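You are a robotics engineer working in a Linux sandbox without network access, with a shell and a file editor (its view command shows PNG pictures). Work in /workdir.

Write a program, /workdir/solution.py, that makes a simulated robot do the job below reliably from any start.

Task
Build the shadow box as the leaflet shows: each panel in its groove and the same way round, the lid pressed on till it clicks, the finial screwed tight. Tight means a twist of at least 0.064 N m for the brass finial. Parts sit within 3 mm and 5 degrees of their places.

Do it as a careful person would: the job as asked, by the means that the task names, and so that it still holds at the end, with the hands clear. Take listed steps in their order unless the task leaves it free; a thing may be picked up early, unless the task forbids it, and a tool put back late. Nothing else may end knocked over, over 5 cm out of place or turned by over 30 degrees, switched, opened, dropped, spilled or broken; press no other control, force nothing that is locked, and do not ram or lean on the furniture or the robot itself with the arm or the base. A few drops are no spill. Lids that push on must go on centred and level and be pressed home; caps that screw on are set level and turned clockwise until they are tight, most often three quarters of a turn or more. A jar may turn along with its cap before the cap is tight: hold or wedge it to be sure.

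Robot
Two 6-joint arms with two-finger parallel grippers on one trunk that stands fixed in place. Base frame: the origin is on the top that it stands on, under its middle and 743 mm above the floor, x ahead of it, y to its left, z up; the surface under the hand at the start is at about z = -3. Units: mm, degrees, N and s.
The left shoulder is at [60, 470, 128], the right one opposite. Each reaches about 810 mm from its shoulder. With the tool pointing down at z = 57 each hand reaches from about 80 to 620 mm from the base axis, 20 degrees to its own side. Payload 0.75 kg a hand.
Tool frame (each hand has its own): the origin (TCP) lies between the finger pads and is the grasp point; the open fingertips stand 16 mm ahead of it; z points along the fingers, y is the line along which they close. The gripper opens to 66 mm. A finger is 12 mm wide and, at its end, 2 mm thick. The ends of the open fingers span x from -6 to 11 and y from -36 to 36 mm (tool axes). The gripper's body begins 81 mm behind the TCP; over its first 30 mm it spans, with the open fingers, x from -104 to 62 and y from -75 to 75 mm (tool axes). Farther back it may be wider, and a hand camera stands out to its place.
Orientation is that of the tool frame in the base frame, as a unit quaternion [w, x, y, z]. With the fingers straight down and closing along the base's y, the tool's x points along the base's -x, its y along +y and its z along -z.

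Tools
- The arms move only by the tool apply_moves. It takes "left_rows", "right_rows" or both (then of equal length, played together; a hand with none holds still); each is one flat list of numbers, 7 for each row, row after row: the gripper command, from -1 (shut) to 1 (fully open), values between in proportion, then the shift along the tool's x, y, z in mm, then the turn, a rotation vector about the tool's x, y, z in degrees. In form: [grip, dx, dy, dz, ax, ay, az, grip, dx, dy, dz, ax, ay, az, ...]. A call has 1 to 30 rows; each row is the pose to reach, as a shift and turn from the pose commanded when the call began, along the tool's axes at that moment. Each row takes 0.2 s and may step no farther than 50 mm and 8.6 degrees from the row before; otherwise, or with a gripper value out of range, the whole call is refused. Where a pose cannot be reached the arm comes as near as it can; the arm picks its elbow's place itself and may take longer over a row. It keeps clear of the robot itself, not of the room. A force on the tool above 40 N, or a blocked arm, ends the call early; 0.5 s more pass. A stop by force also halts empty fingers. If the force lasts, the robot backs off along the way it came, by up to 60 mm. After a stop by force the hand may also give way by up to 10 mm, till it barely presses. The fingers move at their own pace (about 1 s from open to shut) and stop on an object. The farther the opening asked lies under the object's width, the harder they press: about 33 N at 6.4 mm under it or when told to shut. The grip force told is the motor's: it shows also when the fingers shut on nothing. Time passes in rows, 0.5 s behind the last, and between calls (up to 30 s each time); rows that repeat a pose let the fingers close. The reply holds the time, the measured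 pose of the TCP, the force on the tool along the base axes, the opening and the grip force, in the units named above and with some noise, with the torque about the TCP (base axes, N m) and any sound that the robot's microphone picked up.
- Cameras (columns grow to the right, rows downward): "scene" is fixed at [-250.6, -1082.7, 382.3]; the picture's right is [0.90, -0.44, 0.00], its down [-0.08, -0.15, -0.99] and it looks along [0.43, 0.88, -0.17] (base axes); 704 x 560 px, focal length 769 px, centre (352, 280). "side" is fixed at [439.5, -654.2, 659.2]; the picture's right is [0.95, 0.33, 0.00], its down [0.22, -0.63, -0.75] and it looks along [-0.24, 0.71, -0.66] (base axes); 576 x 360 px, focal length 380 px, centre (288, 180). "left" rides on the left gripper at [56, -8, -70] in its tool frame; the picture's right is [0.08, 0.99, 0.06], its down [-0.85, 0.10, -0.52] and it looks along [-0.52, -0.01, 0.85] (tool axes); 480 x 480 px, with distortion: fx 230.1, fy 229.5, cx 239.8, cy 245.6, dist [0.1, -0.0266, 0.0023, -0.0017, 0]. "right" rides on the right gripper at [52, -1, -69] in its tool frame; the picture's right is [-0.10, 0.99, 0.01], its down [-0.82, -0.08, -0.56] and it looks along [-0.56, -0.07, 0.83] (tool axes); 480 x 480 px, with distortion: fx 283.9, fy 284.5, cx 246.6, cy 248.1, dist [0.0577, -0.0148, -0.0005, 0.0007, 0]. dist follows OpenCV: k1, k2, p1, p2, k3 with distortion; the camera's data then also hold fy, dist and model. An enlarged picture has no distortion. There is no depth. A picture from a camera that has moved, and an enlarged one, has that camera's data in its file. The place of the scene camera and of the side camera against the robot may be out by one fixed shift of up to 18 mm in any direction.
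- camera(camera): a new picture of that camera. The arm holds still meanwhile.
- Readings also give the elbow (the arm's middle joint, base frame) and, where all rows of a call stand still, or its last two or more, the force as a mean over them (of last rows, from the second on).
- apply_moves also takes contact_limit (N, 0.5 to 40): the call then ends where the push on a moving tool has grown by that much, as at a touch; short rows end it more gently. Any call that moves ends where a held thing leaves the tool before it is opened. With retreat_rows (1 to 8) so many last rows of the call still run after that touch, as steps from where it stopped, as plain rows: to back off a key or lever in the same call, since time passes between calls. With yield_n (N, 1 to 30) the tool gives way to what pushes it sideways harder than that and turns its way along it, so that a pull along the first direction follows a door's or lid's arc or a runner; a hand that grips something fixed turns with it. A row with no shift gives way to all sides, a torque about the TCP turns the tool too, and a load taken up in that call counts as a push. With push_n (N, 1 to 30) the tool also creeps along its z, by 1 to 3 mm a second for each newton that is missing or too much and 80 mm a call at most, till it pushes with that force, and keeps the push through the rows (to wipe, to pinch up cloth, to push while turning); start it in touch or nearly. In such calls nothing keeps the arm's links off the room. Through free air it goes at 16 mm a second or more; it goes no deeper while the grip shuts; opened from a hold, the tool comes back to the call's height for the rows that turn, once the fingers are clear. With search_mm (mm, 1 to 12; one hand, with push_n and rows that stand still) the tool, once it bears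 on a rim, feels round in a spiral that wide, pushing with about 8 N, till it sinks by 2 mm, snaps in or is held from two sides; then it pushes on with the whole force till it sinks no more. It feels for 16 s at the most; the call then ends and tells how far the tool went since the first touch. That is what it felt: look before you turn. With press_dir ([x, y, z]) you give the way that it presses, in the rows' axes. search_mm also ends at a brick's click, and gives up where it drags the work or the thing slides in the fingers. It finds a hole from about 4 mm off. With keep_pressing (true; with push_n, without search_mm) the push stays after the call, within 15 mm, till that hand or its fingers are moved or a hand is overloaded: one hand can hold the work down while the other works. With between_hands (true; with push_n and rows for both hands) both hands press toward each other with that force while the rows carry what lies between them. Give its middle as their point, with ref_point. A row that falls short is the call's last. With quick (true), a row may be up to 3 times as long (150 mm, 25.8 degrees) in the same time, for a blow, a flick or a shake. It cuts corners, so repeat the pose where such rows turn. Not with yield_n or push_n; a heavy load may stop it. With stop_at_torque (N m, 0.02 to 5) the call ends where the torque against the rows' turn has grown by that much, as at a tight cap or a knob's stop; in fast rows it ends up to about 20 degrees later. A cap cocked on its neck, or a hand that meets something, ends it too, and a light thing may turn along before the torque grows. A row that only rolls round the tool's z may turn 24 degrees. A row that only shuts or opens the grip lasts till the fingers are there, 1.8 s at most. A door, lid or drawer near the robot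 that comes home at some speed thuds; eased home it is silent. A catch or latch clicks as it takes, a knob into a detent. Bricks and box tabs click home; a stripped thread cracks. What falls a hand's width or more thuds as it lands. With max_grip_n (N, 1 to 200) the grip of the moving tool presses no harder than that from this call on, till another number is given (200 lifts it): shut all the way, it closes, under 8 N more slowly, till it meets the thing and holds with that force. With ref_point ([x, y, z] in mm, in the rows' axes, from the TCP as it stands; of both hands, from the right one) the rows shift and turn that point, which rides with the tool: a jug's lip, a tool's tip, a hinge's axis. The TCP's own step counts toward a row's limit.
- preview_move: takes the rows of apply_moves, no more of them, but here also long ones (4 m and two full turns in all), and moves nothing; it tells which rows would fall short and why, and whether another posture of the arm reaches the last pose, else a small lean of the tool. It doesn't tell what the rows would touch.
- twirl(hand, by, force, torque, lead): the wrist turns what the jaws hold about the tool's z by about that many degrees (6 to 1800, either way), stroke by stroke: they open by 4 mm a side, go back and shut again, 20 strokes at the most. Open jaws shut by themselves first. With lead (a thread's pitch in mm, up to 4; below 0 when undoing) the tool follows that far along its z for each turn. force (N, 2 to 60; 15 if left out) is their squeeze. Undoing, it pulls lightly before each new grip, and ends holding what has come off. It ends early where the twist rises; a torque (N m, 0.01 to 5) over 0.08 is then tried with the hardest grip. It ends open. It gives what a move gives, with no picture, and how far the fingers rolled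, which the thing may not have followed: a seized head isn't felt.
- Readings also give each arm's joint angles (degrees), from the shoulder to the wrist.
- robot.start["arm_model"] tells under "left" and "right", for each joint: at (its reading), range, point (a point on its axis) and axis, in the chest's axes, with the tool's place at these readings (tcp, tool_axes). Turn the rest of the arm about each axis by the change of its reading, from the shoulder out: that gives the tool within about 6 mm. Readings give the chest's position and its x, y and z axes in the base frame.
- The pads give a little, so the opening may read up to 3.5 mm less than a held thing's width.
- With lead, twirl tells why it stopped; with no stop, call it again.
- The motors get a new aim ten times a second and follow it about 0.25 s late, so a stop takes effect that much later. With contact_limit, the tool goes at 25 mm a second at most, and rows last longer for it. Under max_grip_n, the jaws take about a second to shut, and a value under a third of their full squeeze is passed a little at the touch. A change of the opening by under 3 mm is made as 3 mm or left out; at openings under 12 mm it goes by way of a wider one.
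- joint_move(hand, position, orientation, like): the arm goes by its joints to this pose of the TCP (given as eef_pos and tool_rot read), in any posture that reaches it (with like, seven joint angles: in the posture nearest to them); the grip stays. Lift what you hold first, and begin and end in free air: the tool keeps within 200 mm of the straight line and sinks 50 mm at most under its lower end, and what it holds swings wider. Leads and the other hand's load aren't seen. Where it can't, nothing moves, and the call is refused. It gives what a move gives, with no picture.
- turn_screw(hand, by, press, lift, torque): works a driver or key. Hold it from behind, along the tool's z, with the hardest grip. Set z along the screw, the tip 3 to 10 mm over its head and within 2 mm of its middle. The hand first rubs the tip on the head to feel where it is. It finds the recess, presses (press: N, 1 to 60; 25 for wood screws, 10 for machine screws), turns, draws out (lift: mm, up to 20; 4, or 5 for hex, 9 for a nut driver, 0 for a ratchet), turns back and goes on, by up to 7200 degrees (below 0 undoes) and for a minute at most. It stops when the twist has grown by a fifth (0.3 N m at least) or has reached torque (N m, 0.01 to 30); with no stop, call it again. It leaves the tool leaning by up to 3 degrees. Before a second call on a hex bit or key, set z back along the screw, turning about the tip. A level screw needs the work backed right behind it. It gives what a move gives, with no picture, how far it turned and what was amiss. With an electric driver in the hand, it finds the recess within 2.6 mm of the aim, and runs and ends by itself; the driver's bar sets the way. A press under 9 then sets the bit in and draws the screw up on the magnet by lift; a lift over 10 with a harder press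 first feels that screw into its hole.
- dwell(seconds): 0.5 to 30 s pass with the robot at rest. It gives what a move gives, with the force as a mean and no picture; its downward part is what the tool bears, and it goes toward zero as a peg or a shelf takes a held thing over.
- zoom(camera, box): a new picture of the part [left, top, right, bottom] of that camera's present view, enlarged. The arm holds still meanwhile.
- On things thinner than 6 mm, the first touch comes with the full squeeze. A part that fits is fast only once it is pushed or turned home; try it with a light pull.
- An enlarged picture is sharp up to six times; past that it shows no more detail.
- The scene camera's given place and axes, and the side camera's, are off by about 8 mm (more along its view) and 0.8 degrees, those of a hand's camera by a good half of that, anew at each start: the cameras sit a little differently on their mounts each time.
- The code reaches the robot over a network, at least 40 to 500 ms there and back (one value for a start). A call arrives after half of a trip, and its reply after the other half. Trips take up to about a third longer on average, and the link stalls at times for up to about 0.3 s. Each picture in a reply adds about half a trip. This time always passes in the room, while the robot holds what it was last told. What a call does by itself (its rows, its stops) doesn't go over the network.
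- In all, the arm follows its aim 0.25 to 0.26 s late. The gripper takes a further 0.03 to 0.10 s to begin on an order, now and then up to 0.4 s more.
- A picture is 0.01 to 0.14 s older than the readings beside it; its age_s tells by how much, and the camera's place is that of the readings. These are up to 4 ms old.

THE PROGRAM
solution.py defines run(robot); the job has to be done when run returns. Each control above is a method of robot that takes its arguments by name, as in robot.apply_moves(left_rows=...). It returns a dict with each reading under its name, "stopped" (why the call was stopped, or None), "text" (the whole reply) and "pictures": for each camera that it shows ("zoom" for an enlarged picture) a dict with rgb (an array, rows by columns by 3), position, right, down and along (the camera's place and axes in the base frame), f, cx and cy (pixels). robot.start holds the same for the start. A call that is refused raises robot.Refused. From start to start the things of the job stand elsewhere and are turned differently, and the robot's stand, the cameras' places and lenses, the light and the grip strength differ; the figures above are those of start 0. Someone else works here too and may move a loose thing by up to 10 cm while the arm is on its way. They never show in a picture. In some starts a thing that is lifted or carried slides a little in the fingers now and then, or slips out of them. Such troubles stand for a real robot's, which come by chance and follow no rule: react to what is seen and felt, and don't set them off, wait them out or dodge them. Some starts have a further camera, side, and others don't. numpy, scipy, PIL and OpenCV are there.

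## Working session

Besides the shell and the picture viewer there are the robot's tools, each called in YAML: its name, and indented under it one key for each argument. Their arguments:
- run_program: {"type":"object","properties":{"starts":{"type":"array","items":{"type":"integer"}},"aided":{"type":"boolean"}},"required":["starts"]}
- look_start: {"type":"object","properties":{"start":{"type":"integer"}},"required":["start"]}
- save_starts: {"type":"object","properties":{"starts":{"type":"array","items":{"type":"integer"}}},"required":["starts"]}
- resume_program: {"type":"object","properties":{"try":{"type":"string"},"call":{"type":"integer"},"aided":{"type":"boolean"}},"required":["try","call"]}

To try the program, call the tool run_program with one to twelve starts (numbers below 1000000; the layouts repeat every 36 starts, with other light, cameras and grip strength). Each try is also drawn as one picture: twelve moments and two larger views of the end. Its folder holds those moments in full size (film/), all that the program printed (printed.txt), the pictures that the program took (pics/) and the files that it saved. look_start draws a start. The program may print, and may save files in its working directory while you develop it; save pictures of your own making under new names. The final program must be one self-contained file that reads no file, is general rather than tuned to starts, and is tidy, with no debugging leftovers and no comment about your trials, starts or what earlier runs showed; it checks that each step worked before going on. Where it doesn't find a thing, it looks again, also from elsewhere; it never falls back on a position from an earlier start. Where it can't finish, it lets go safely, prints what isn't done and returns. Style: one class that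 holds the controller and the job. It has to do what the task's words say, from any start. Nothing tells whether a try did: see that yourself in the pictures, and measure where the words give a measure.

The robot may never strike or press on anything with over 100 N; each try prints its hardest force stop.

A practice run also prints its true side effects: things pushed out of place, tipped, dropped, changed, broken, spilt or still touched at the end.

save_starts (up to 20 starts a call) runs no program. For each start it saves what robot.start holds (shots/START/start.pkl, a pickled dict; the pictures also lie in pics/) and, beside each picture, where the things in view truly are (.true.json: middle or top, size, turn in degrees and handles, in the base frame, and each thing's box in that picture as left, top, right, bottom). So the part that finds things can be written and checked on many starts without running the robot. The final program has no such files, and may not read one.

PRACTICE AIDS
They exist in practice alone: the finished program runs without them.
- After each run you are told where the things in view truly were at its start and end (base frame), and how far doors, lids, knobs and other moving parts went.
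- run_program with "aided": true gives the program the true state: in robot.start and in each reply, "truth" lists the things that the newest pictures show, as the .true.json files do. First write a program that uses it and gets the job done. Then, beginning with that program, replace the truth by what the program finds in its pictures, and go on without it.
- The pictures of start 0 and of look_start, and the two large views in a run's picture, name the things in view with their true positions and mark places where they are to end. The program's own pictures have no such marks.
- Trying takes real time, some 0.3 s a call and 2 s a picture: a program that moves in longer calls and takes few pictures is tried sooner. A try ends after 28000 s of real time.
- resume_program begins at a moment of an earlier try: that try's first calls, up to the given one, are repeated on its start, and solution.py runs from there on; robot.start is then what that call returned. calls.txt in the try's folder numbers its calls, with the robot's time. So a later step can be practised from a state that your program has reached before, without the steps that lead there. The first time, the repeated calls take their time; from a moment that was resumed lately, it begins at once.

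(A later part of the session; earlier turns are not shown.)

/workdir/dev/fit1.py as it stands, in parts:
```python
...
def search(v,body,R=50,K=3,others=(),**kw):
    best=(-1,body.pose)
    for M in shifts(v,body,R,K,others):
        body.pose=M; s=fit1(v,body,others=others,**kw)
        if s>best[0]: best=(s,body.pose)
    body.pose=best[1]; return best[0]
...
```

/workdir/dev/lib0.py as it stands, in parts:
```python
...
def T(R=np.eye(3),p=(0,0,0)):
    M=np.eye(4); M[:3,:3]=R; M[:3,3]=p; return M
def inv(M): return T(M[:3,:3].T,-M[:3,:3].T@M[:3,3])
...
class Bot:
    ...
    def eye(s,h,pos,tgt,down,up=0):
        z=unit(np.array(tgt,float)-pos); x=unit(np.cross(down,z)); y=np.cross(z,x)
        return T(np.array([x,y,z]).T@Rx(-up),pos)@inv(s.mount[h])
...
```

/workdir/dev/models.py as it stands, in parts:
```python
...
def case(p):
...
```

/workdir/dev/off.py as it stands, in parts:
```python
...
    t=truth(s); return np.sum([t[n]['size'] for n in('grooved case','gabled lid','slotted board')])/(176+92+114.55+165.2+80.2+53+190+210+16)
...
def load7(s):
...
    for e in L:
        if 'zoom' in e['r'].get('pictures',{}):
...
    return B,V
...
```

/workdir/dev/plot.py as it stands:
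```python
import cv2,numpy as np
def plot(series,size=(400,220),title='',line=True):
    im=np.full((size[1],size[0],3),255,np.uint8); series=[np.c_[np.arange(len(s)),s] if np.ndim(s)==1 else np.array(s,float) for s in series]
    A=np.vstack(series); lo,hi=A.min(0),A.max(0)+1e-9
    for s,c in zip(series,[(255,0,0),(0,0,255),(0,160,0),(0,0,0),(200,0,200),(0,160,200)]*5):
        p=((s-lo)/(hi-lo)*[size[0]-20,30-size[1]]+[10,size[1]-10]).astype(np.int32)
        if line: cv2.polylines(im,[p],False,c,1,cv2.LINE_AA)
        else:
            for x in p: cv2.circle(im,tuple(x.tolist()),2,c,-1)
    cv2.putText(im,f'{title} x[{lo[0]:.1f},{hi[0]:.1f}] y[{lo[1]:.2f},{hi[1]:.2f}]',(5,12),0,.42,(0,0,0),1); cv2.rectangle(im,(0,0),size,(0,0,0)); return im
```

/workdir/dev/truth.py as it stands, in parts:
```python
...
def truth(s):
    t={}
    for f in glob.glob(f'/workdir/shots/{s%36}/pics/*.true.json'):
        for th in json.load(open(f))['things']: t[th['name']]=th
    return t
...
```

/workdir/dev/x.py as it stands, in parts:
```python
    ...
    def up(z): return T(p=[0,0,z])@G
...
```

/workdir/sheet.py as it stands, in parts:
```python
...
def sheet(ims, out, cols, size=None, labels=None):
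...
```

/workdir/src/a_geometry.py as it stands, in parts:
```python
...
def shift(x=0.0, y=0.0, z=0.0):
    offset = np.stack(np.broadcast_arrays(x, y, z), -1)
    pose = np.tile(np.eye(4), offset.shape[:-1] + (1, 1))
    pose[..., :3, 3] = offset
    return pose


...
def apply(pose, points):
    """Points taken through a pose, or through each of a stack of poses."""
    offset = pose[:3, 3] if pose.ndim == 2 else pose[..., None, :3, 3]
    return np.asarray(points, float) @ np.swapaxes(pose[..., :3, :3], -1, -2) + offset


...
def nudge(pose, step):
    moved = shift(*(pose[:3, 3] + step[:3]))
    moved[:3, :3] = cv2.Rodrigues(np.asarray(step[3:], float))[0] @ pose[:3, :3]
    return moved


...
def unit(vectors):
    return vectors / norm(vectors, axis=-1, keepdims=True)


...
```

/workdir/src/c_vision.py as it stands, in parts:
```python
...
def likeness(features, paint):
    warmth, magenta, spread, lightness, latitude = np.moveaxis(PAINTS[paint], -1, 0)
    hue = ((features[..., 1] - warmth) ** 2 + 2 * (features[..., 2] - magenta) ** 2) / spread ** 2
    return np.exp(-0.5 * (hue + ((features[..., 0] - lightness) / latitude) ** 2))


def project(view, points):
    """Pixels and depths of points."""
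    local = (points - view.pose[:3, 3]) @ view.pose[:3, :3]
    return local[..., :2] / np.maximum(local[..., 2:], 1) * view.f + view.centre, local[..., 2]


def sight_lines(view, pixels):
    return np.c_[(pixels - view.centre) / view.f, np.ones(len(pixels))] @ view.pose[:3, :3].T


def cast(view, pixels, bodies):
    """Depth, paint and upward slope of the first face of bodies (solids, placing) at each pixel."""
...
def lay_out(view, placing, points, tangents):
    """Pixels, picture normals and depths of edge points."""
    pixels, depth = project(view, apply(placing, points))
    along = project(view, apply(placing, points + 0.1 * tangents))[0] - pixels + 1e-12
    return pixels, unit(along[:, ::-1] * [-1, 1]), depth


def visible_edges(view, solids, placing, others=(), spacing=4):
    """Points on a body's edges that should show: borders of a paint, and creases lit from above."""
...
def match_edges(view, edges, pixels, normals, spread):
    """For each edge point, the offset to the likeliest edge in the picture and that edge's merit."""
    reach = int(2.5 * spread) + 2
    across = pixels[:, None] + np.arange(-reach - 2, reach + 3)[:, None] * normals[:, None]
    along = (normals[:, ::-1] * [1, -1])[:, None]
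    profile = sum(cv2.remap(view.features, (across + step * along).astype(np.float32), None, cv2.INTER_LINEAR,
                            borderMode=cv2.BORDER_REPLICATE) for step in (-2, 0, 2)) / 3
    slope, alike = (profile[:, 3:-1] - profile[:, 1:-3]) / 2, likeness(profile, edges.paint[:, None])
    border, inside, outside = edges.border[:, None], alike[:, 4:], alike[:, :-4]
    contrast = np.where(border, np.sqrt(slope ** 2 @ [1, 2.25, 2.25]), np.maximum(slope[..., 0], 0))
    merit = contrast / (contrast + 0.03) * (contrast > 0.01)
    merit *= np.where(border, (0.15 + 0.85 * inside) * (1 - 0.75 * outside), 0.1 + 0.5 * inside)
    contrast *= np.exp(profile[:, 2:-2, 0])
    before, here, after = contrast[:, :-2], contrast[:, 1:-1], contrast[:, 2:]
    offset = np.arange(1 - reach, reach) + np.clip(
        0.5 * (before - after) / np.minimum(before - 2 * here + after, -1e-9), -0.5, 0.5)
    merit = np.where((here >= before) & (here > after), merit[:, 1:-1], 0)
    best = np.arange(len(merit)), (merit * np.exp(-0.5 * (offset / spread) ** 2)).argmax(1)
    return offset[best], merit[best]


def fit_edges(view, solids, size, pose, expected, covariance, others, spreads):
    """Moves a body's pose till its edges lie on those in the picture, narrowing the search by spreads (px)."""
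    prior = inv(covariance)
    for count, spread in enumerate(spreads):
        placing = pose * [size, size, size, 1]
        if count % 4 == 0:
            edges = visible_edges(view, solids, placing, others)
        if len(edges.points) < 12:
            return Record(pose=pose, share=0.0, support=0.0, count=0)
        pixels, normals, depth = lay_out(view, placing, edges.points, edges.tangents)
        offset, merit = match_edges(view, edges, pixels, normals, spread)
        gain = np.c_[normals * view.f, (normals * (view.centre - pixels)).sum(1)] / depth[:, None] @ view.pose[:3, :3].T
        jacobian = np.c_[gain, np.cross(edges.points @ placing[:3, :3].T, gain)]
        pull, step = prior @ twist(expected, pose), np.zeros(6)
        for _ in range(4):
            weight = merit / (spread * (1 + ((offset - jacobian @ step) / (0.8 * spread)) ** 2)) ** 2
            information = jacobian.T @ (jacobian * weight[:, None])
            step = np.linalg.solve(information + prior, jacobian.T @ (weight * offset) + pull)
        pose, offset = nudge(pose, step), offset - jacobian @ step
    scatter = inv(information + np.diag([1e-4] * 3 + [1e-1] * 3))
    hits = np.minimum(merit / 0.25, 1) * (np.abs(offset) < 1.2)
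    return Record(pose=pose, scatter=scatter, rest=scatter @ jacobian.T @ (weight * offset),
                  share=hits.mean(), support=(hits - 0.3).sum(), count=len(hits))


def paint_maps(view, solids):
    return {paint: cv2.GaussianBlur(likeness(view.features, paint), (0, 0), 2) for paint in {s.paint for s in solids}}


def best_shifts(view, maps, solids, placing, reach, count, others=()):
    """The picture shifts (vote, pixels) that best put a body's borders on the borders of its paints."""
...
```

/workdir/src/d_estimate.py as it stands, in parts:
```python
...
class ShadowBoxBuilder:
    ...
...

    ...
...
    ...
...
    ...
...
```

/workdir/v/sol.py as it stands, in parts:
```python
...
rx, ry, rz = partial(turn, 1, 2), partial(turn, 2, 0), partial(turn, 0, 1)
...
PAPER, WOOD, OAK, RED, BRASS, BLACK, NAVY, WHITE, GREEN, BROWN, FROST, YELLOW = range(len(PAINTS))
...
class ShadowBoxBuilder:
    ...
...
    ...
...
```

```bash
    def other(self, arm):
        return self.arms[arm is self.arms[0]]

    def read_tool(self, arm):
        pose = shift(*self.readings[arm.name + '_eef_pos'])
        pose[:3, :3] = Rotation.from_quat(np.roll(self.readings[arm.name + '_tool_rot'], -1)).as_matrix()
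        return pose

    def read_joints(self):
        return {arm.name: solve_joints(arm.shoulder, self.read_tool(arm)) for arm in self.arms}

    def joint_errors(self, arm, torques):
        errors = self.unknowns[arm.errors]
        return errors[:6] + np.r_[0, 0, 0, errors[6:8], 0] * torques

    def posture(self, arm, read=None):
        """Where an arm truly is at some joint readings, by default the present ones."""
        q = (read or self.read_joints())[arm.name]
        torques = weight_torques(links(arm.shoulder, q))
        q = q + self.joint_errors(arm, torques)
        frames = links(arm.shoulder, q)
        return Record(q=q, frames=frames, torques=torques, tool=frames[5],
                      camera=frames[5] @ nudge(arm.mount, self.unknowns[arm.errors][8:]))

    def size(self, thing):
        return self.scale if thing.scaled else 1.0

    def where(self, thing):
        spot = thing.spot
        return self.posture(spot.holder).tool @ spot.pose if spot.holder else spot.pose

    def placing(self, thing, pose=None):
        """Takes a thing's nominal coordinates to the base frame."""
        return (self.where(thing) if pose is None else pose) * np.r_[[self.size(thing)] * 3, 1]

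    def middle(self, thing):
        return apply(self.placing(thing), thing.middle)

    def suppose(self, thing, pose, mm, degrees, holder=None):
        """Begins a new estimate of a thing's pose. In a hand, its spreads lie along the tool's axes."""
        spread = np.r_[np.ones(3) * mm, np.radians(np.ones(3) * degrees)]
        level = thing.flat and not holder
        if level:
            pose = shift(*pose[:2, 3], self.table) @ rz(heading(pose))
            spread[2:5] = 0.1, 0.001, 0.001
        if holder:
            pose = inv(self.posture(holder).tool) @ pose
        start = len(self.covariance)
        thing.spot = Record(pose=pose, supposed=pose, spread=spread, holder=holder, level=level,
                            scaled=thing.scaled, index=slice(start, start + 6))
        self.spots.append(thing.spot)
        self.covariance = np.pad(self.covariance, (0, 6))
        self.covariance[start:, start:] = np.diag(spread ** 2)

    def expectation(self, arm, read, spot):
        """A spot's pose, the camera's pose, and how the one moves against the other with the unknowns."""
        jacobian = np.zeros((6, len(self.unknowns) + 6))
        watching = self.posture(arm, read)
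        postures = [(arm, watching, -1)] + [(spot.holder, self.posture(spot.holder, read), 1)] * 1 \
            if spot.holder else [(arm, watching, -1)]
        parent = postures[-1][1].tool if spot.holder else np.eye(4)
        pose, eye, tool_axes = parent @ spot.pose, watching.camera[:3, 3], watching.tool[:3, :3]
        for limb, posture, sign in postures:
            turns = sign * np.radians(swing(*joint_axes(posture.frames), pose[:3, 3]))
            jacobian[:, limb.errors][:, :8] += np.c_[turns, (turns * posture.torques)[:, 3:5]]
        jacobian[:3, arm.errors][:, 8:11] = -tool_axes
        jacobian[:, arm.errors][:, 11:] = -swing(tool_axes.T, eye, pose[:3, 3])
        jacobian[:3, 0] = spot.scaled * (eye - pose[:3, 3]) / self.scale
        jacobian[:3, -6:-3] = jacobian[3:, -3:] = parent[:3, :3]
        return pose, watching.camera, jacobian, np.r_[:len(self.unknowns), spot.index]

    def adjust(self, rounds=2):
        """Least squares over all sightings, for the unknowns and the poses of all spots."""
        count = len(self.unknowns)
        for _ in range(rounds):
            weights = np.concatenate([self.SPREAD] + [spot.spread for spot in self.spots]) ** -2.0
            normal = np.diag(weights)
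            pull = weights * np.concatenate([self.USUAL - self.unknowns] + [twist(s.supposed, s.pose) for s in self.spots])
            for spot in self.spots:
                if spot.level:
                    z = spot.index.start + 2
                    pull[z] = weights[z] * (self.table - spot.pose[2, 3])
                    pull[1] -= pull[z]
                    normal[1, 1] += weights[z]
                    normal[1, z] = normal[z, 1] = -weights[z]
            for sighting in self.sightings:
                pose, camera, jacobian, index = self.expectation(sighting.arm, sighting.read, sighting.spot)
                seen = sighting.seen.copy()
                seen[:3, 3] *= self.scale if sighting.spot.scaled else 1
                miss = twist(camera @ seen, pose) + sighting.rest
                sighting.misfit = miss @ sighting.weight @ miss
                weight = sighting.weight / (1 + sighting.settled * sighting.misfit / 30)
                sighting.settled = True
                normal[np.ix_(index, index)] += jacobian.T @ weight @ jacobian
                pull[index] += jacobian.T @ weight @ miss
            self.covariance = inv(normal)
            step = self.covariance @ pull
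            self.unknowns += step[:count]
            for spot in self.spots:
                spot.pose = nudge(spot.pose, step[spot.index])

    # ------------------------------------------------------------------------------------ seeing

    def make_view(self, arm, picture):
        return Record(arm=arm, read=self.read_joints(), opening=round(self.readings[arm.name + '_opening']),
                      features=colour_features(picture['rgb']), f=picture['f'], pose=self.posture(arm).camera,
                      centre=np.array([picture['cx'], picture['cy']]) - 0.5)

    @staticmethod
    def balance(view):
        """Takes the table's colour out of a view, at the view's own exposure."""
        view.features -= view.arm.tone
        sample = view.features[::6, ::6].reshape(-1, 3)
        grey = sample[(norm(sample[:, 1:], axis=1) < 0.06) & (sample[:, 0] > -0.7), 0]
        view.features[..., 0] -= np.median(np.r_[grey, np.zeros(100)])
        return view

    def screens(self, view, thing):
        """All that might hide a thing in a view."""
        opposite = self.other(view.arm)
        fingers = finger_shape(round(self.readings[opposite.name + '_opening']))
        bodies = [(fingers + HAND_BODY, self.posture(opposite, view.read).tool)]
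        if thing.name != 'fingers':
            bodies.append((finger_shape(view.opening), self.posture(view.arm, view.read).tool))
        return bodies + [(t.rough, self.placing(t)) for t in self.things if t.spot and t is not thing]

    def fit(self, view, thing, turned=np.eye(4)):
        """The best fit of a thing in a view, within what is known of its pose."""
        pose, view.pose, jacobian, index = self.expectation(view.arm, view.read, thing.spot)
        covariance = jacobian @ self.covariance[np.ix_(index, index)] @ jacobian.T + np.diag([0.3] * 3 + [2e-5] * 3)
        pose, others = pose @ turned, self.screens(view, thing)
        pixel, depth = project(view, apply(self.placing(thing, pose), thing.middle))
        doubt = np.sqrt(np.linalg.eigvalsh(view.pose[:3, :2].T @ covariance[:3, :3] @ view.pose[:3, :2])[-1])
        doubt *= view.f / max(depth, 40)
        starts = [pose]
        if doubt > 4:
            for _, step in best_shifts(view, paint_maps(view, thing.rough), thing.rough, self.placing(thing, pose),
                                       int(min(3 * doubt, 150)), 2 if doubt < 15 else 3, others):
                axis = np.cross(*unit(sight_lines(view, np.array([pixel, pixel + step]))))
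                starts.append(nudge(view.pose, np.r_[0, 0, 0, axis]) @ inv(view.pose) @ pose)
        spreads = (9, 7, 5, 4, 3, 2, 1.5, 1, 1) if doubt > 8 else (4, 3, 2, 1.5, 1, 1)
        return max((fit_edges(view, thing.solids, self.size(thing), start, pose, covariance, others, spreads)
                    for start in starts), key=lambda fit: fit.support if fit.count else -np.inf)

    def see(self, view, thing, least=0.45):
        """Fits a thing in a view and, if enough of its edges are there, takes that into the estimate."""
        fit = self.fit(view, thing)
        if fit.share < least:
            return False
        seen = inv(view.pose) @ fit.pose
        seen[:3, 3] /= self.size(thing)
        line = fit.pose[:3, 3] - view.pose[:3, 3]
        slack = np.c_[np.diag([0.15] * 3 + [0.15 / thing.radius] * 3), np.r_[line * 0.15 / thing.radius, 0, 0, 0],
                      0.0008 * swing(np.eye(3), 0, line)]
        self.sightings.append(Record(arm=view.arm, read=view.read, spot=thing.spot, seen=seen, rest=fit.rest,
                                     weight=inv(2 * fit.scatter + slack @ slack.T), settled=False))
        self.adjust()
        return True

    def candidates(self, thing, views, attitudes, allowed):
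        """Likely poses of a thing anywhere in some views, the best first."""
        voted = []
        size = self.size(thing)
        for view in views:
            view.pose = self.posture(view.arm, view.read).camera
            maps, others = paint_maps(view, thing.rough), self.screens(view, thing)
            pixels = np.c_[tuple(grid(*[np.arange(16, len(view.features), 32)] * 2))]
            pixels = pixels[ndimage.maximum_filter(maps[thing.rough[0].paint], 32)[tuple(pixels.T[::-1])] > 0.5]
            for attitude, pixel in itertools.product(shift(z=self.table) @ attitudes, pixels):
                pose = self.drop_onto(view, pixel, thing, attitude)
                if allowed(*pose[:2, 3]):
                    vote, step = best_shifts(view, maps, thing.rough, self.placing(thing, pose), 20, 1)[0]
                    voted.append((vote, self.drop_onto(view, pixel + step, thing, attitude), view, others))
        tried, fits = [], []
        for _, pose, view, others in sorted(voted, key=lambda entry: -entry[0]):
            if len(tried) < 16 and not any(view is seen and norm(twist(pose, old) * [1, 1, 1, 90, 90, 90]) < 30
                                           for seen, old in tried):
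                tried.append((view, pose))
                fits.append(fit_edges(view, thing.solids, size, pose, pose, np.diag([400, 400, 200, 0.004, 0.004, 0.04]),
                                      others, (7, 5, 4, 3, 2, 1.5, 1, 1)))
        return sorted(fits, key=lambda fit: -fit.support)

    def drop_onto(self, view, pixel, thing, attitude):
        """A pose, slid level till the thing's middle shows at a pixel."""
        middle, eye = apply(self.placing(thing, attitude), thing.middle), view.pose[:3, 3]
        line = sight_lines(view, pixel[None])[0]
        return shift(*(eye + line * (middle[2] - eye[2]) / min(line[2], -1e-3) - middle)[:2]) @ attitude

E
cat > dev/off.py <<'E'
import sys,glob,pickle,time; sys.path[:0]=['/workdir/dev','/workdir']
src=''.join(open(f).read() for f in sorted(glob.glob('/workdir/src/[a-y]_*.py'))); open('/workdir/v/sol.py','w').write(src)
exec(compile(src,'/workdir/v/sol.py','exec'))
from truth import truth; from sheet import sheet
np.set_printoptions(suppress=True,precision=2,linewidth=200)
def tscale(s):
    t=truth(s); return np.sum([t[n]['size'] for n in('grooved case','gabled lid','slotted board')])/(176+92+114.55+165.2+80.2+53+190+210+16)
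def tpose(t): return shift(*t['centre'][:2],t['foot_top_z'][0])@rz(t['yaw'])
def load7(s):
    L=pickle.load(open(f'/workdir/runs/007_start{s}/log.pkl','rb')); B=ShadowBoxBuilder(Record(start=L[0]['r'])); V=[]
    for e in L:
        if 'zoom' in e['r'].get('pictures',{}):
            B.readings=e['last']; p=e['r']['pictures']['zoom']; v=B.make_view(B.arms[e['h']=='right'],p); v.tag=e['tag']; v.rgb=p['rgb']; V.append(v)
    for a in B.arms: a.tone=commonest_colour(np.vstack([v.features[:180:4,::4].reshape(-1,3) for v in V if v.tag=='survey' and v.arm is a]))
    for v in V: B.balance(v)
    return B,V
def draw(B,v,things,poses=None,z=1):
    v.pose=B.posture(v.arm,v.read).camera
    im=cv2.resize(v.rgb[:,:,::-1],None,fx=z,fy=z,interpolation=cv2.INTER_CUBIC).copy()
    for i,t in enumerate(things):
        P=B.placing(t,poses[i] if poses else B.expectation(v.arm,v.read,t.spot)[0])
        c=visible_edges(v,t.solids,P,B.screens(v,t),5); u=project(v,apply(P,c.points))[0]
        for p,bd in zip((u+.5)*z-.5,c.border): cv2.circle(im,tuple((p*8).astype(int).tolist()),7,(255,0,255) if bd else (255,0,0),-1,cv2.LINE_AA,3)
    return im
E
cat > dev/t1.py <<'E'
from off import *
out={}
for s in range(108,120):
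    B,V=load7(s); t=truth(s); t0=time.time()
    S=[v for v in V if v.tag=='survey']
    F=B.candidates(B.case,[S[2],S[5]],rz(np.arange(0,360,15)),lambda x,y:80<x<480 and abs(y)<200)
    C=tpose(t['grooved case']); t1=time.time()
    print(s,[(int(f.support),round(f.share,2).item(),int(norm(twist(f.pose,C)[:3])),int(np.degrees(twist(f.pose,C)[5]))) for f in F[:6]])
    B.suppose(B.case,F[0].pose,30,8); sh=[]
    for v in V:
        if v.tag=='case_z': sh.append(B.see(v,B.case))
    B.adjust(3)
    print('   ',sum(sh),len(sh),'scale',round(B.scale/tscale(s),4),twist(B.case.spot.pose,C)*[1,1,1,57,57,57],np.array([x.misfit for x in B.sightings]).round(),'t',round(t1-t0,1),round(time.time()-t1,1))
    out[s]=(B.unknowns,B.covariance,B.case.spot.pose)
pickle.dump(out,open('v/cal.pkl','wb'))
E
export OMP_NUM_THREADS=1; python dev/t1.py
```

```text
108 [(162, 0.89, 33, 2), (159, 0.83, 18, -3), (111, 0.68, 33, -176), (98, 0.64, 22, -1), (80, 0.58, 18, 176), (29, 0.46, 284, -37)]
    7 14 scale 0.9936 [-0.03 -0.77 -0.26  0.01  0.03  0.94] [1. 1. 2. 1. 1. 2. 1.] t 2.1 1.3
109 [(126, 0.68, 35, -179), (126, 0.85, 34, -4), (126, 0.85, 34, -4), (57, 0.46, 15, -1), (41, 0.47, 68, -1), (32, 0.45, 28, 171)]
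    12 14 scale 1.0045 [  -0.11    0.65   -2.19   -0.09   -0.04 -178.87] [4. 1. 6. 2. 2. 0. 1. 3. 1. 1. 0. 1.] t 1.8 1.0
110 [(169, 0.83, 34, 0), (125, 0.89, 27, -2), (101, 0.7, 27, 177), (53, 0.53, 21, -3), (15, 0.38, 207, 76), (8, 0.33, 85, 86)]
    14 14 scale 1.0038 [ 3.22 -1.02  2.41 -0.01 -0.02 -0.34] [2. 3. 3. 2. 1. 1. 1. 2. 0. 1. 1. 1. 1. 2.] t 2.1 0.7
111 [(196, 0.95, 45, -3), (184, 0.83, 35, 0), (91, 0.57, 34, -179), (90, 0.57, 44, 176), (66, 0.51, 63, -1), (36, 0.49, 79, 88)]
    8 14 scale 1.0156 [ 6.64  4.68  0.44 -0.03 -0.03 -0.28] [0. 1. 1. 1. 1. 1. 2. 1.] t 2.5 1.2
112 [(127, 0.68, 25, 177), (94, 0.67, 29, -177), (91, 0.54, 17, -1), (89, 0.69, 42, 2), (19, 0.39, 22, 0), (12, 0.34, 67, -2)]
    14 14 scale 1.0079 [  0.25   0.24   1.75   0.06   0.01 179.06] [2. 3. 3. 1. 4. 2. 4. 3. 2. 3. 2. 3. 4. 3.] t 1.9 0.7
113 [(186, 0.85, 22, -2), (161, 0.87, 21, 0), (78, 0.55, 13, -178), (55, 0.48, 15, 176), (34, 0.51, 240, -27), (26, 0.42, 240, 152)]
    8 14 scale 1.0041 [-8.22  2.88  2.36  0.    0.01  0.53] [0. 2. 0. 1. 1. 0. 1. 1.] t 2.0 1.1
114 [(183, 0.96, 37, 2), (95, 0.58, 37, -177), (88, 0.58, 43, 2), (42, 0.43, 28, -178), (42, 0.45, 17, -177), (34, 0.46, 265, 62)]
    14 14 scale 0.9962 [ 2.44  1.25  2.35 -0.04 -0.02 -0.25] [0. 1. 2. 1. 3. 2. 2. 1. 2. 2. 1. 1. 7. 2.] t 2.4 0.7
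115 [(161, 0.82, 29, -3), (91, 0.62, 28, 3), (75, 0.54, 28, 177), (59, 0.5, 25, -176), (25, 0.41, 114, -177), (24, 0.37, 94, -3)]
    2 14 scale 0.9993 [22.25 -5.44  7.18 -0.    0.01 -2.33] [1. 1.] t 2.2 1.3
116 [(210, 0.92, 44, -4), (210, 0.98, 27, -2), (136, 0.69, 44, 175), (108, 0.68, 27, 177), (43, 0.44, 26, -1), (38, 0.58, 208, -33)]
    14 14 scale 1.0037 [10.05  2.55  0.73 -0.01  0.03 -0.08] [40.  4.  2.  1.  1.  1.  3. 63.  3.  1.  0.  3.  2.  2.] t 1.9 0.8
117 [(159, 0.95, 45, -3), (157, 0.9, 45, 0), (117, 0.74, 45, -179), (111, 0.76, 46, 176), (20, 0.37, 26, -3), (20, 0.43, 179, -99)]
    14 14 scale 0.9956 [-2.38 -2.7   2.49  0.03 -0.05 -0.41] [2. 2. 2. 4. 2. 2. 1. 1. 2. 2. 2. 1. 2. 1.] t 1.7 1.0
118 [(180, 0.94, 38, 0), (154, 0.88, 24, 1), (114, 0.73, 38, -179), (89, 0.62, 30, -177), (47, 0.46, 317, -156), (35, 0.41, 29, 0)]
    11 14 scale 1.0218 [-11.19   0.39  -4.77  -0.02  -0.02   0.29] [11. 14. 11. 15.  2.  3.  1.  1.  2.  2.  1.] t 2.2 0.9
119 [(189, 0.97, 35, 4), (167, 0.91, 38, 1), (109, 0.67, 22, 5), (78, 0.59, 35, -175), (69, 0.55, 41, -178), (43, 0.48, 26, 12)]
    12 14 scale 0.9796 [ 6.35 -3.24  7.1   0.03  0.04  0.69] [12. 14. 13. 10.  2. 38. 17. 28. 11. 62.  8. 20.] t 2.3 1.0
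```

```bash
cd /workdir && cat > dev/t2.py <<'E'
from off import *
ims=[];lab=[]
for s in (108,115,119):
    B,V=load7(s); t=truth(s); C=tpose(t['grooved case'])
    B.suppose(B.case,C,30,8); sh=[]
    for i,v in enumerate([v for v in V if v.tag=='case_z']):
        f=B.fit(v,B.case); sh.append(f.share)
        if i<4: ims.append(draw(B,v,[B.case],[f.pose])); lab.append(f'{s} {f.share:.2f}')
        B.see(v,B.case)
    print(s,np.array(sh),B.unknowns)
sheet(ims,'v/a.jpg',4,(400,400),lab)
E
export OMP_NUM_THREADS=1; python dev/t2.py
```

```text
108 [0.39 0.48 0.54 0.5  0.59 0.52 0.48 0.89 0.92 0.94 0.87 0.88 0.87 0.93] [ 0.97 -6.85  0.9  -1.51  0.02 -0.03  0.12 -2.13  0.39  0.8  -4.06  2.04 10.58  0.   -0.01 -0.   -0.05  0.35 -0.44 -2.13 -0.63  2.62  0.6   0.78  7.21  0.2  -7.14  0.01  0.    0.  ]
115 [0.36 0.36 0.38 0.41 0.51 0.52 0.24 0.52 0.94 0.31 0.49 0.26 0.91 0.88] [ 1.04  9.58 -0.25 -1.67  2.38  0.91 -1.8   3.05  0.49  0.7  -5.92 -5.7   7.45  0.01 -0.    0.01 -0.54 -1.08  0.44  1.04  1.13 -2.86  0.08 -0.08  2.01 -5.92  5.78 -0.01 -0.   -0.  ]
119 [0.43 0.42 0.4  0.43 0.43 0.55 0.53 0.94 0.94 0.96 0.94 0.98 0.95 0.93] [ 1.06 -0.02 -1.64 -1.74 -0.03  5.42 -1.41  1.96  0.72  0.59 -3.86  2.45 -2.19  0.01  0.    0.   -1.96  0.3   0.31  0.71  0.27  3.45  0.26  0.45 -6.08  3.49  4.4   0.   -0.    0.  ]
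```

View /workdir/v/a.jpg

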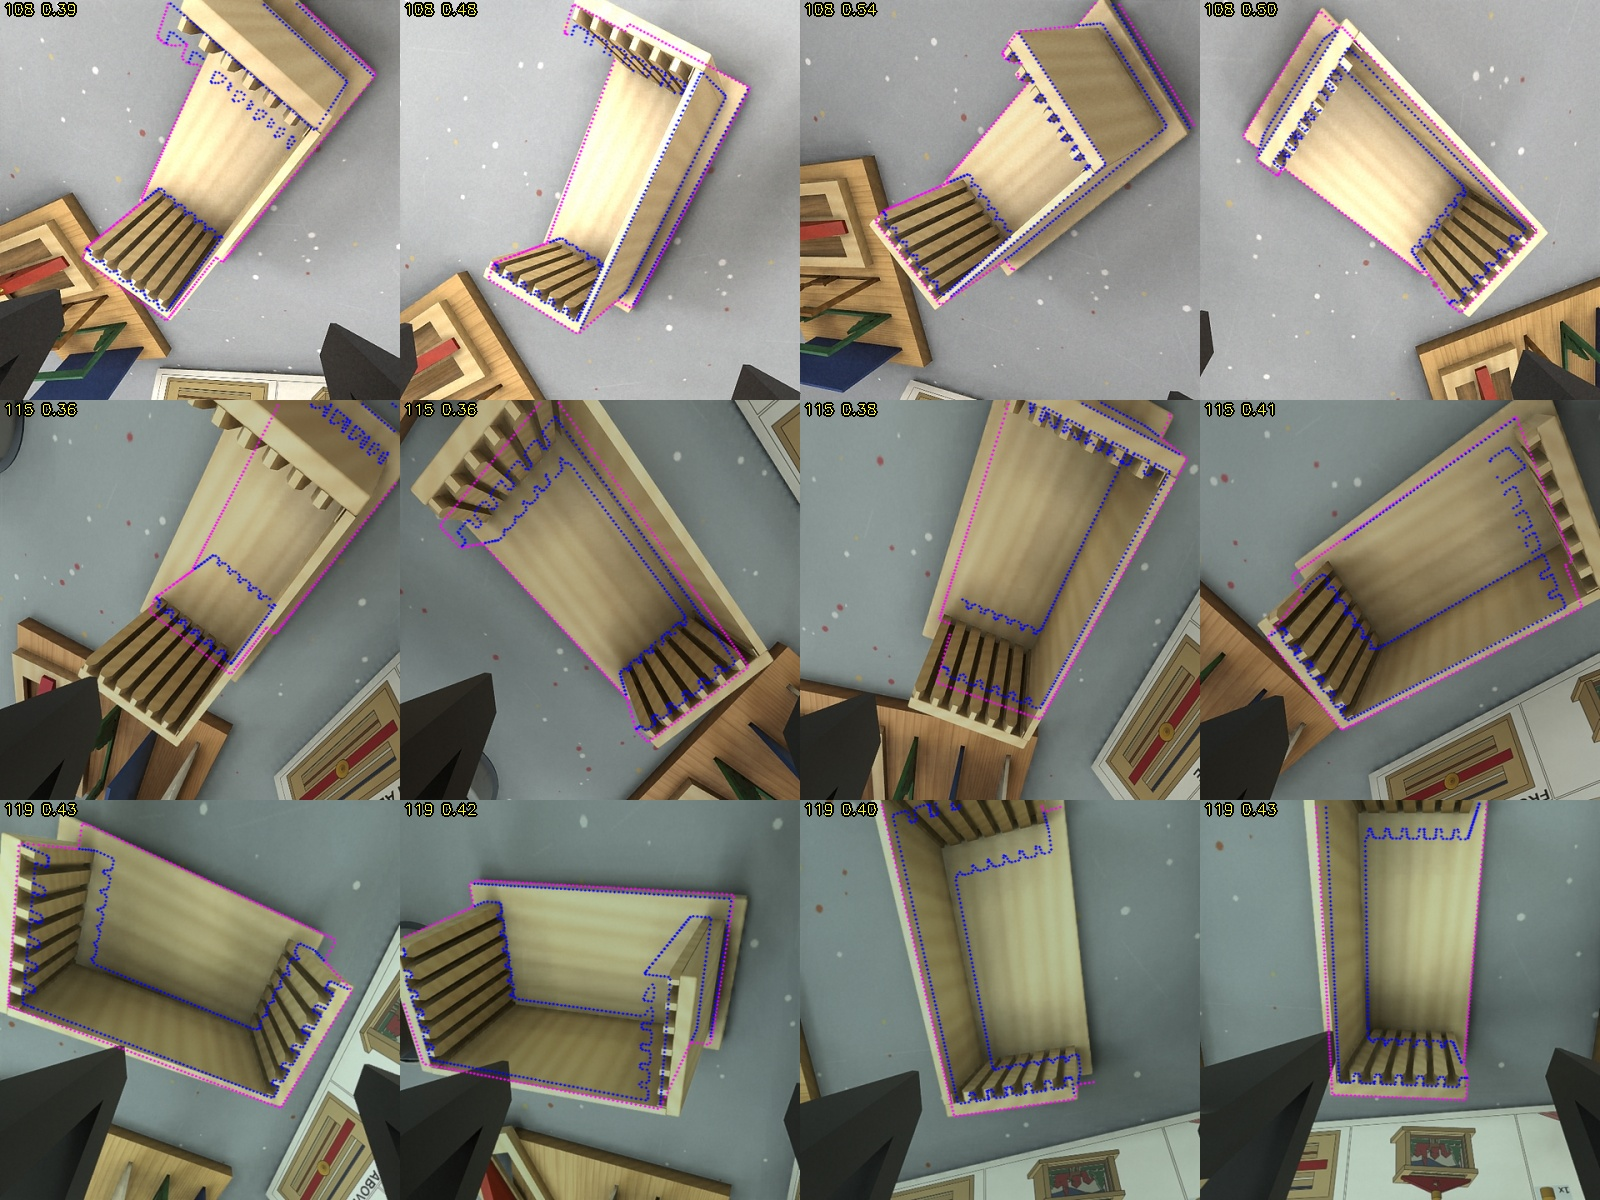

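```bash
cd /workdir && cat > dev/ed.py <<'E'
import glob,re
def rep(a,b,n=1):
    hit=[f for f in glob.glob('/workdir/src/*.py') if a in open(f).read()]
    assert len(hit)>=1,('missing',a[:80])
    c=sum(open(f).read().count(a) for f in hit); assert n==0 or c==n,('count',c,a[:80])
    for f in hit: s=open(f).read(); open(f,'w').write(s.replace(a,b))
def fn(name,new):
    "replace a def (top level or method) by new text"
    for f in sorted(glob.glob('/workdir/src/[a-y]*.py')):
        s=open(f).read(); m=re.search(r'^( {0,4})def '+name+r'\(.*\n(?:(?:\1 .*)?\n)*',s,re.M)
        if m:
            old=m.group(0); tail=old[len(old.rstrip('\n')):]
            open(f,'w').write(s.replace(old,new.strip('\n')+tail if new else '')); return
    raise Exception('missing '+name)
E
python - <<'E'
import sys; sys.path[:0]=['dev']
from ed import *
fn('fit','''
    def fit(self, view, thing, turned=np.eye(4), tries=8):
        """The best fit of a thing in a view, within what is known of its pose."""
        expected, view.pose, jacobian, index = self.expectation(view.arm, view.read, thing.spot)
        covariance = jacobian @ self.covariance[np.ix_(index, index)] @ jacobian.T + np.diag([0.3] * 3 + [2e-5] * 3)
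        expected, others, size = expected @ turned, self.screens(view, thing), self.size(thing)
        distance = norm(apply(expected, thing.middle) - view.pose[:3, 3])
        doubt = np.sqrt(np.linalg.eigvalsh(view.pose[:3, :2].T @ covariance[:3, :3] @ view.pose[:3, :2])[-1]) / distance
        coarse = shrink(view, int(np.clip(view.f * min(doubt / 3, thing.radius / distance / 50), 1, 4)))
        maps, best = paint_maps(coarse, thing.rough), None
        for attempt in range(tries):
            pose = nudge(expected, (attempt > 1) * self.random.multivariate_normal(np.zeros(6), covariance))
            if attempt:
                pixel = project(coarse, apply(pose, thing.middle))[0]
                step = best_shift(coarse, maps, thing.rough, self.placing(thing, pose),
                                  int(np.clip(3 * doubt * coarse.f, 2, 100)), others)[1]
                axis = np.cross(*unit(sight_lines(coarse, np.array([pixel, pixel + step]))))
                pose = nudge(view.pose, np.r_[0, 0, 0, axis]) @ inv(view.pose) @ pose
            if doubt * view.f > 6:
                pose = fit_edges(coarse, thing.rough, size, pose, expected, covariance, others, (6, 5, 4, 3, 2, 1.5)).pose
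            fit = fit_edges(view, thing.solids, size, pose, expected, covariance, others, (4, 3, 2, 1.5, 1, 1))
            if best is None or fit.support > best.support:
                best = fit
            if best.share > 0.8:
                break
        return best
''')
fn('best_shifts','''
def best_shift(view, maps, solids, placing, reach, others=()):
    """The vote for, and the size of, the picture shift that best puts a body's borders on those of its paints."""
    edges = visible_edges(view, solids, placing, others, spacing=8)
    pixels, normals, _ = lay_out(view, placing, edges.points, edges.tangents)
    steps = np.arange(-reach, reach + 1, 2 + reach // 30)
    votes = np.zeros((len(steps), len(steps)))
    for paint, side in itertools.product(maps, (1, -1)):
        probes = (pixels + 4 * side * normals + 0.5)[edges.border & (edges.paint == paint)].astype(int)
        columns, rows = np.clip(probes.T[..., None] + steps, 0, len(view.features) - 1)
        votes += side * maps[paint][rows[:, None], columns[..., None]].sum(0)
    return votes.max(), steps[list(np.unravel_index(votes.argmax(), votes.shape))]
''')
rep('''def project(view''','''def shrink(view, factor):
    features = cv2.resize(view.features, None, fx=1 / factor, fy=1 / factor, interpolation=cv2.INTER_AREA)
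    return Record(features=features, pose=view.pose, f=view.f / factor, centre=(view.centre + 0.5) / factor - 0.5)


def project(view''')
rep("best_shifts(view, maps, thing.rough, self.placing(thing, pose), 20, 1)[0]","best_shift(view, maps, thing.rough, self.placing(thing, pose), 20)")
rep('''                fits.append(fit_edges(view, thing.solids, size, pose, pose, np.diag([400, 400, 200, 0.004, 0.004, 0.04]),
                                      others, (7, 5, 4, 3, 2, 1.5, 1, 1)))''','''                covariance = np.diag([400, 400, 200, 0.004, 0.004, 0.04])
                near = fit_edges(view, thing.rough, size, pose, pose, covariance, others, (9, 8, 7, 6, 5, 4, 3)).pose
                fits.append(fit_edges(view, thing.solids, size, near, pose, covariance, others, (2, 1.5, 1, 1)))''')
rep("(merit * np.exp(-0.5 * (offset / spread) ** 2))","(merit ** 2 * np.exp(-0.5 * (offset / spread) ** 2))")
rep("least=0.45","least=0.7")
E
export OMP_NUM_THREADS=1; python dev/t1.py
```

```text
108 [(163, 0.89, 33, 2), (163, 0.89, 33, 2), (153, 0.84, 18, -3), (153, 0.84, 18, -3), (114, 0.69, 33, -176), (80, 0.58, 18, 176)]
    11 14 scale 1.0 [ 1.98 -1.26 -0.2   0.03  0.02  0.63] [0. 0. 1. 1. 1. 2. 1. 1. 1. 2. 1.] t 1.8 1.0
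109 [(130, 0.7, 35, -179), (125, 0.85, 34, -4), (125, 0.85, 34, -4), (91, 0.68, 33, 175), (48, 0.44, 22, 178), (40, 0.47, 68, -1)]
    1 14 scale 1.0447 [  7.56  -6.48  -3.04   0.01  -0.   175.92] [0.] t 1.7 2.7
110 [(167, 0.83, 34, 0), (131, 0.9, 27, -2), (131, 0.9, 26, -2), (70, 0.59, 25, 177), (70, 0.59, 24, 177), (16, 0.34, 44, 0)]
    12 14 scale 1.0074 [ 3.68 -0.12  1.5  -0.01 -0.02 -0.47] [1. 1. 2. 1. 2. 2. 0. 1. 1. 1. 0. 2.] t 2.1 0.8
111 [(196, 0.94, 45, -3), (183, 0.83, 35, 0), (131, 0.7, 45, 176), (110, 0.63, 36, -179), (64, 0.51, 63, -1), (49, 0.45, 49, 0)]
    14 14 scale 1.0077 [ 3.4   3.92  3.41 -0.01 -0.1   0.17] [1. 1. 1. 2. 2. 3. 4. 0. 2. 3. 2. 2. 2. 2.] t 2.4 0.5
112 [(188, 0.83, 25, -2), (128, 0.68, 25, 177), (91, 0.67, 29, -177), (89, 0.68, 41, 2), (89, 0.68, 42, 2), (15, 0.34, 39, -1)]
    13 14 scale 1.0089 [ 0.    0.95  1.94 -0.    0.02 -0.11] [4. 6. 1. 3. 1. 5. 5. 3. 3. 1. 3. 4. 3.] t 1.9 0.8
113 [(161, 0.87, 21, 0), (132, 0.72, 22, 177), (107, 0.64, 20, -179), (78, 0.53, 24, -2), (36, 0.46, 247, 151), (34, 0.51, 240, -27)]
    14 14 scale 0.9993 [-0.3   0.55  1.54  0.03 -0.01 -0.31] [2. 4. 2. 4. 1. 2. 2. 2. 1. 1. 1. 1. 1. 1.] t 2.0 0.6
114 [(192, 0.93, 37, 2), (190, 0.94, 37, 2), (102, 0.66, 36, -177), (101, 0.66, 36, -177), (92, 0.58, 37, -177), (90, 0.59, 43, 2)]
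    13 14 scale 0.996 [ 2.53  1.23  2.4  -0.03 -0.03 -0.26] [0. 2. 1. 3. 1. 2. 1. 2. 2. 1. 1. 7. 2.] t 2.3 0.6
115 [(179, 0.88, 41, 2), (161, 0.82, 29, -3), (120, 0.69, 41, -177), (62, 0.51, 28, 177), (30, 0.43, 112, -178), (17, 0.35, 62, 2)]
    14 14 scale 1.0035 [ 2.96 -1.44  1.26 -0.03 -0.01 -0.92] [1. 1. 1. 1. 1. 1. 1. 2. 0. 0. 2. 4. 1. 2.] t 2.1 0.5
116 [(214, 0.92, 44, -4), (211, 0.92, 44, -4), (210, 0.98, 27, -2), (136, 0.69, 44, 175), (106, 0.68, 27, 177), (42, 0.44, 25, -1)]
    14 14 scale 1.0027 [ 9.62  2.44  0.96 -0.02  0.05 -0.08] [2. 4. 1. 1. 1. 1. 3. 2. 3. 1. 0. 2. 2. 2.] t 1.8 0.5
117 [(158, 0.94, 45, -3), (157, 0.9, 45, 0), (154, 0.89, 45, 0), (118, 0.74, 45, -179), (105, 0.74, 46, 176), (30, 0.39, 77, 91)]
    14 14 scale 0.9956 [-2.38 -2.7   2.49  0.03 -0.05 -0.41] [2. 2. 2. 4. 2. 2. 1. 1. 2. 2. 2. 1. 2. 1.] t 1.5 0.5
118 [(179, 0.94, 38, 0), (155, 0.89, 24, 1), (114, 0.73, 38, -179), (113, 0.7, 24, -177), (34, 0.41, 29, 0), (30, 0.42, 315, 23)]
    14 14 scale 1.009 [-5.44 -1.27 -1.96 -0.02  0.03 -0.39] [3. 1. 2. 3. 2. 1. 1. 1. 1. 1. 1. 1. 2. 1.] t 1.9 0.5
119 [(191, 0.97, 35, 4), (182, 0.96, 34, 4), (182, 0.96, 34, 4), (173, 0.91, 38, 1), (172, 0.91, 38, 1), (95, 0.63, 38, -178)]
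    7 14 scale 1.0054 [-1.61 -1.06  0.33  0.02  0.07  1.  ] [5. 3. 6. 9. 0. 3. 3.] t 2.0 1.6
```

```bash
cd /workdir && cat > dev/t3.py <<'E'
import off; from off import *
def bench(edits):
    s=src
    for a,b in edits:
        assert a in s,a
        s=s.replace(a,b)
    exec(s,off.__dict__); R=[]; t0=time.time()
    for st in (108,109,110,112,115,118,119):
        B,V=off.load7(st); C=tpose(truth(st)['grooved case']); B.suppose(B.case,C@shift(15,-15)@rz(3),25,5)
        R+=[[B.fit(v,B.case,tries=k).share>.75 for k in(2,5)] for v in V if v.tag=='case_z']
    print(edits,np.mean(R,0),round(time.time()-t0))
A=("(6, 5, 4, 3, 2, 1.5)","(12, 11, 10, 9, 8, 7, 6, 5, 4, 3, 2, 1.5)")
Bo=("        gain = np.c_","        merit = merit * (edges.border | (spread < 4.5))\n        gain = np.c_")
W=("(0.8 * spread)","(1.5 * spread)")
P=("weight = merit / (spread * (1","weight = merit / (min(spread,2) * (1")
M=("weight = merit / (spread * (1","weight = merit**(1+(spread>4.5)) / (min(spread,2) * (1")
for e in ([],[A],[A,Bo],[A,W]) if sys.argv[1]=='0' else ([A,P],[A,M],[A,M,W],[A,M,W,Bo]): bench(e)
E
export OMP_NUM_THREADS=1; python dev/t3.py 0 | sed 's/.*)\] //' > v/o0 & python dev/t3.py 1 | sed 's/.*)\] //' > v/o1; wait; cat v/o0 v/o1
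```

```text
[] [0.63 0.73] 13
[0.64 0.7 ] 14
[0.69 0.73] 13
[0.64 0.69] 14
[0.63 0.72] 15
[0.65 0.7 ] 14
[0.68 0.73] 13
[0.68 0.7 ] 14
```

```bash
cd /workdir && cat > dev/t2.py <<'E'
from off import *
ims=[];lab=[]
for s in (108,109,110,112,115,118,119):
    B,V=load7(s); C=tpose(truth(s)['grooved case']); B.suppose(B.case,C@shift(15,-15)@rz(3),25,5); sh=[];n=0
    for i,v in enumerate([v for v in V if v.tag=='case_z']):
        f=B.fit(v,B.case,tries=3); sh.append(f.share)
        if f.share<.75 and n<1: n+=1; ims.append(draw(B,v,[B.case],[f.pose])); lab+=[f'{s} {f.share:.2f}']*2; ims.append(np.dstack([(likeness(v.features,WOOD)*255).astype(np.uint8)]*3))
    print(s,np.array(sh))
sheet(ims[:12],'v/a.jpg',4,(330,330),lab)
E
export OMP_NUM_THREADS=1; python dev/t2.py
```

```text
108 [0.33 0.48 0.83 0.5  0.83 0.85 0.86 0.89 0.43 0.94 0.68 0.88 0.6  0.55]
109 [0.93 0.95 0.92 0.82 0.77 0.95 0.95 0.85 0.89 0.9  0.94 0.91 0.85 0.91]
110 [0.42 0.47 0.8  0.61 0.75 0.87 0.87 0.87 0.8  0.8  0.89 0.83 0.87 0.91]
112 [0.62 0.82 0.88 0.9  0.83 0.89 0.52 0.79 0.94 0.92 0.9  0.57 0.46 0.38]
115 [0.73 0.52 0.33 0.87 0.95 0.88 0.29 0.88 0.94 0.95 0.83 0.91 0.91 0.88]
118 [0.83 0.56 0.3  0.5  0.8  0.83 0.81 0.86 0.53 0.87 0.83 0.91 0.86 0.87]
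119 [0.85 0.41 0.5  0.43 0.44 0.54 0.82 0.94 0.94 0.96 0.95 0.98 0.94 0.93]
```

View /workdir/v/a.jpg

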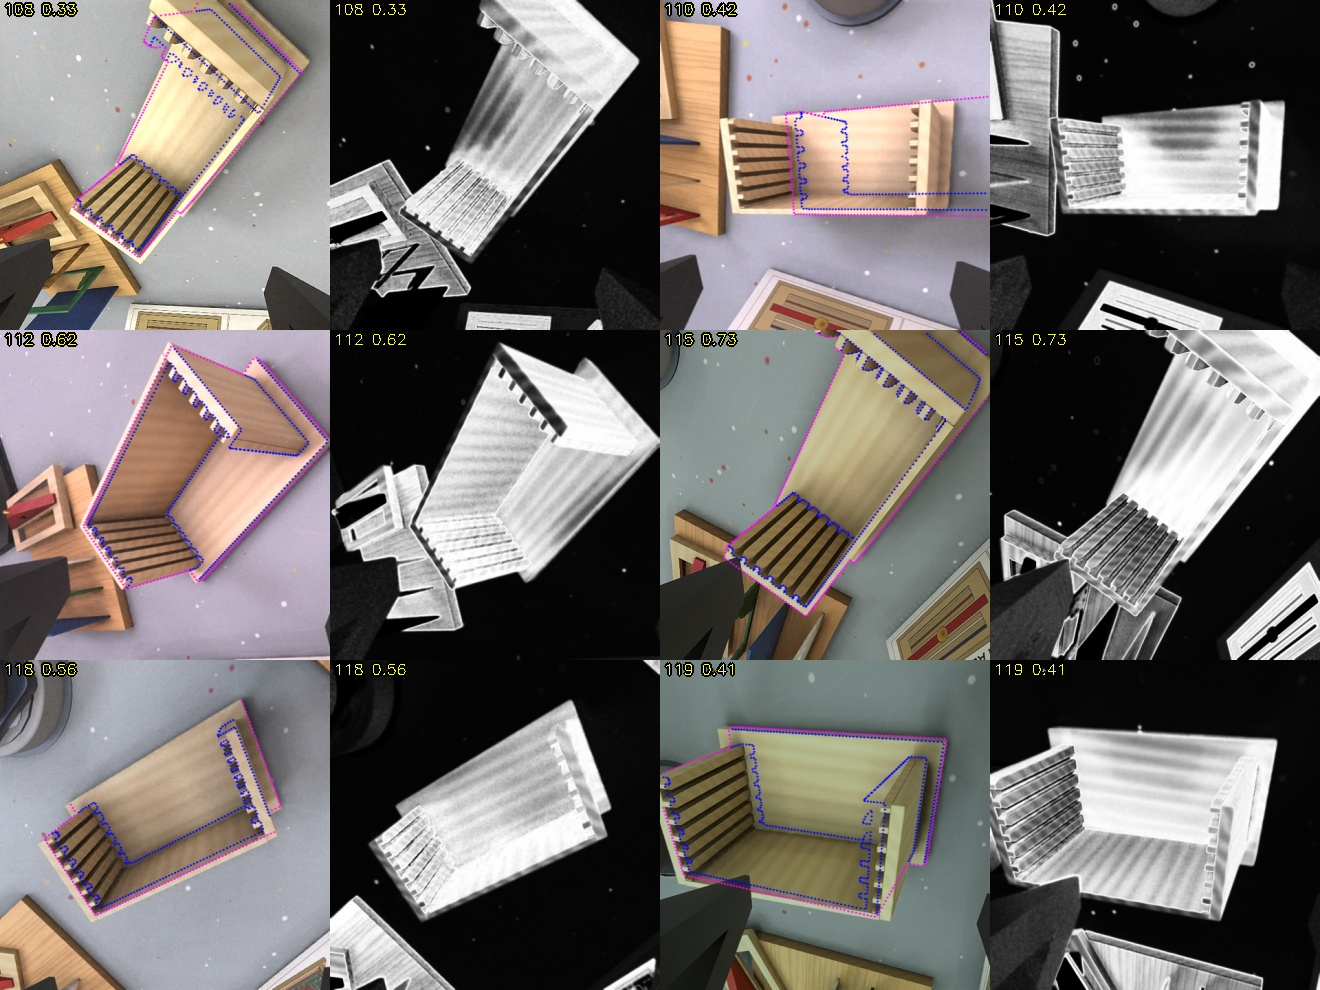

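```bash
cd /workdir && cat > dev/t2.py <<'E'
from off import *
from plot import plot
ims=[]
for s in (108,110,112,114,116,118,119,111):
    B,V=load7(s); C=tpose(truth(s)['grooved case']); B.suppose(B.case,C,15,3); B.unknowns[0]=tscale(s); P=[]
    for v in [v for v in V if v.tag=='case_z'][7:11]:
        f=B.fit(v,B.case,tries=3)
        if f.share<.8: continue
        u=np.random.randint(0,480,(2500,2)); d,p,up=cast(v,u*1.,[(B.case.solids,B.placing(B.case,f.pose))]+B.screens(v,B.case)); k=p==WOOD
        P.append(np.c_[v.rgb[u[k,1],u[k,0]].max(1),v.features[u[k,1],u[k,0],1],up[k]])
    P=np.vstack(P); ims.append(plot([P[P[:,2]>.5,:2],P[P[:,2]<.5,:2],[[50,0],[255,.9]]],title=str(s),line=False,size=(330,200)))
sheet(ims,'v/a.jpg',4)
E
export OMP_NUM_THREADS=1; python dev/t2.py
```

```text
(no output)
```

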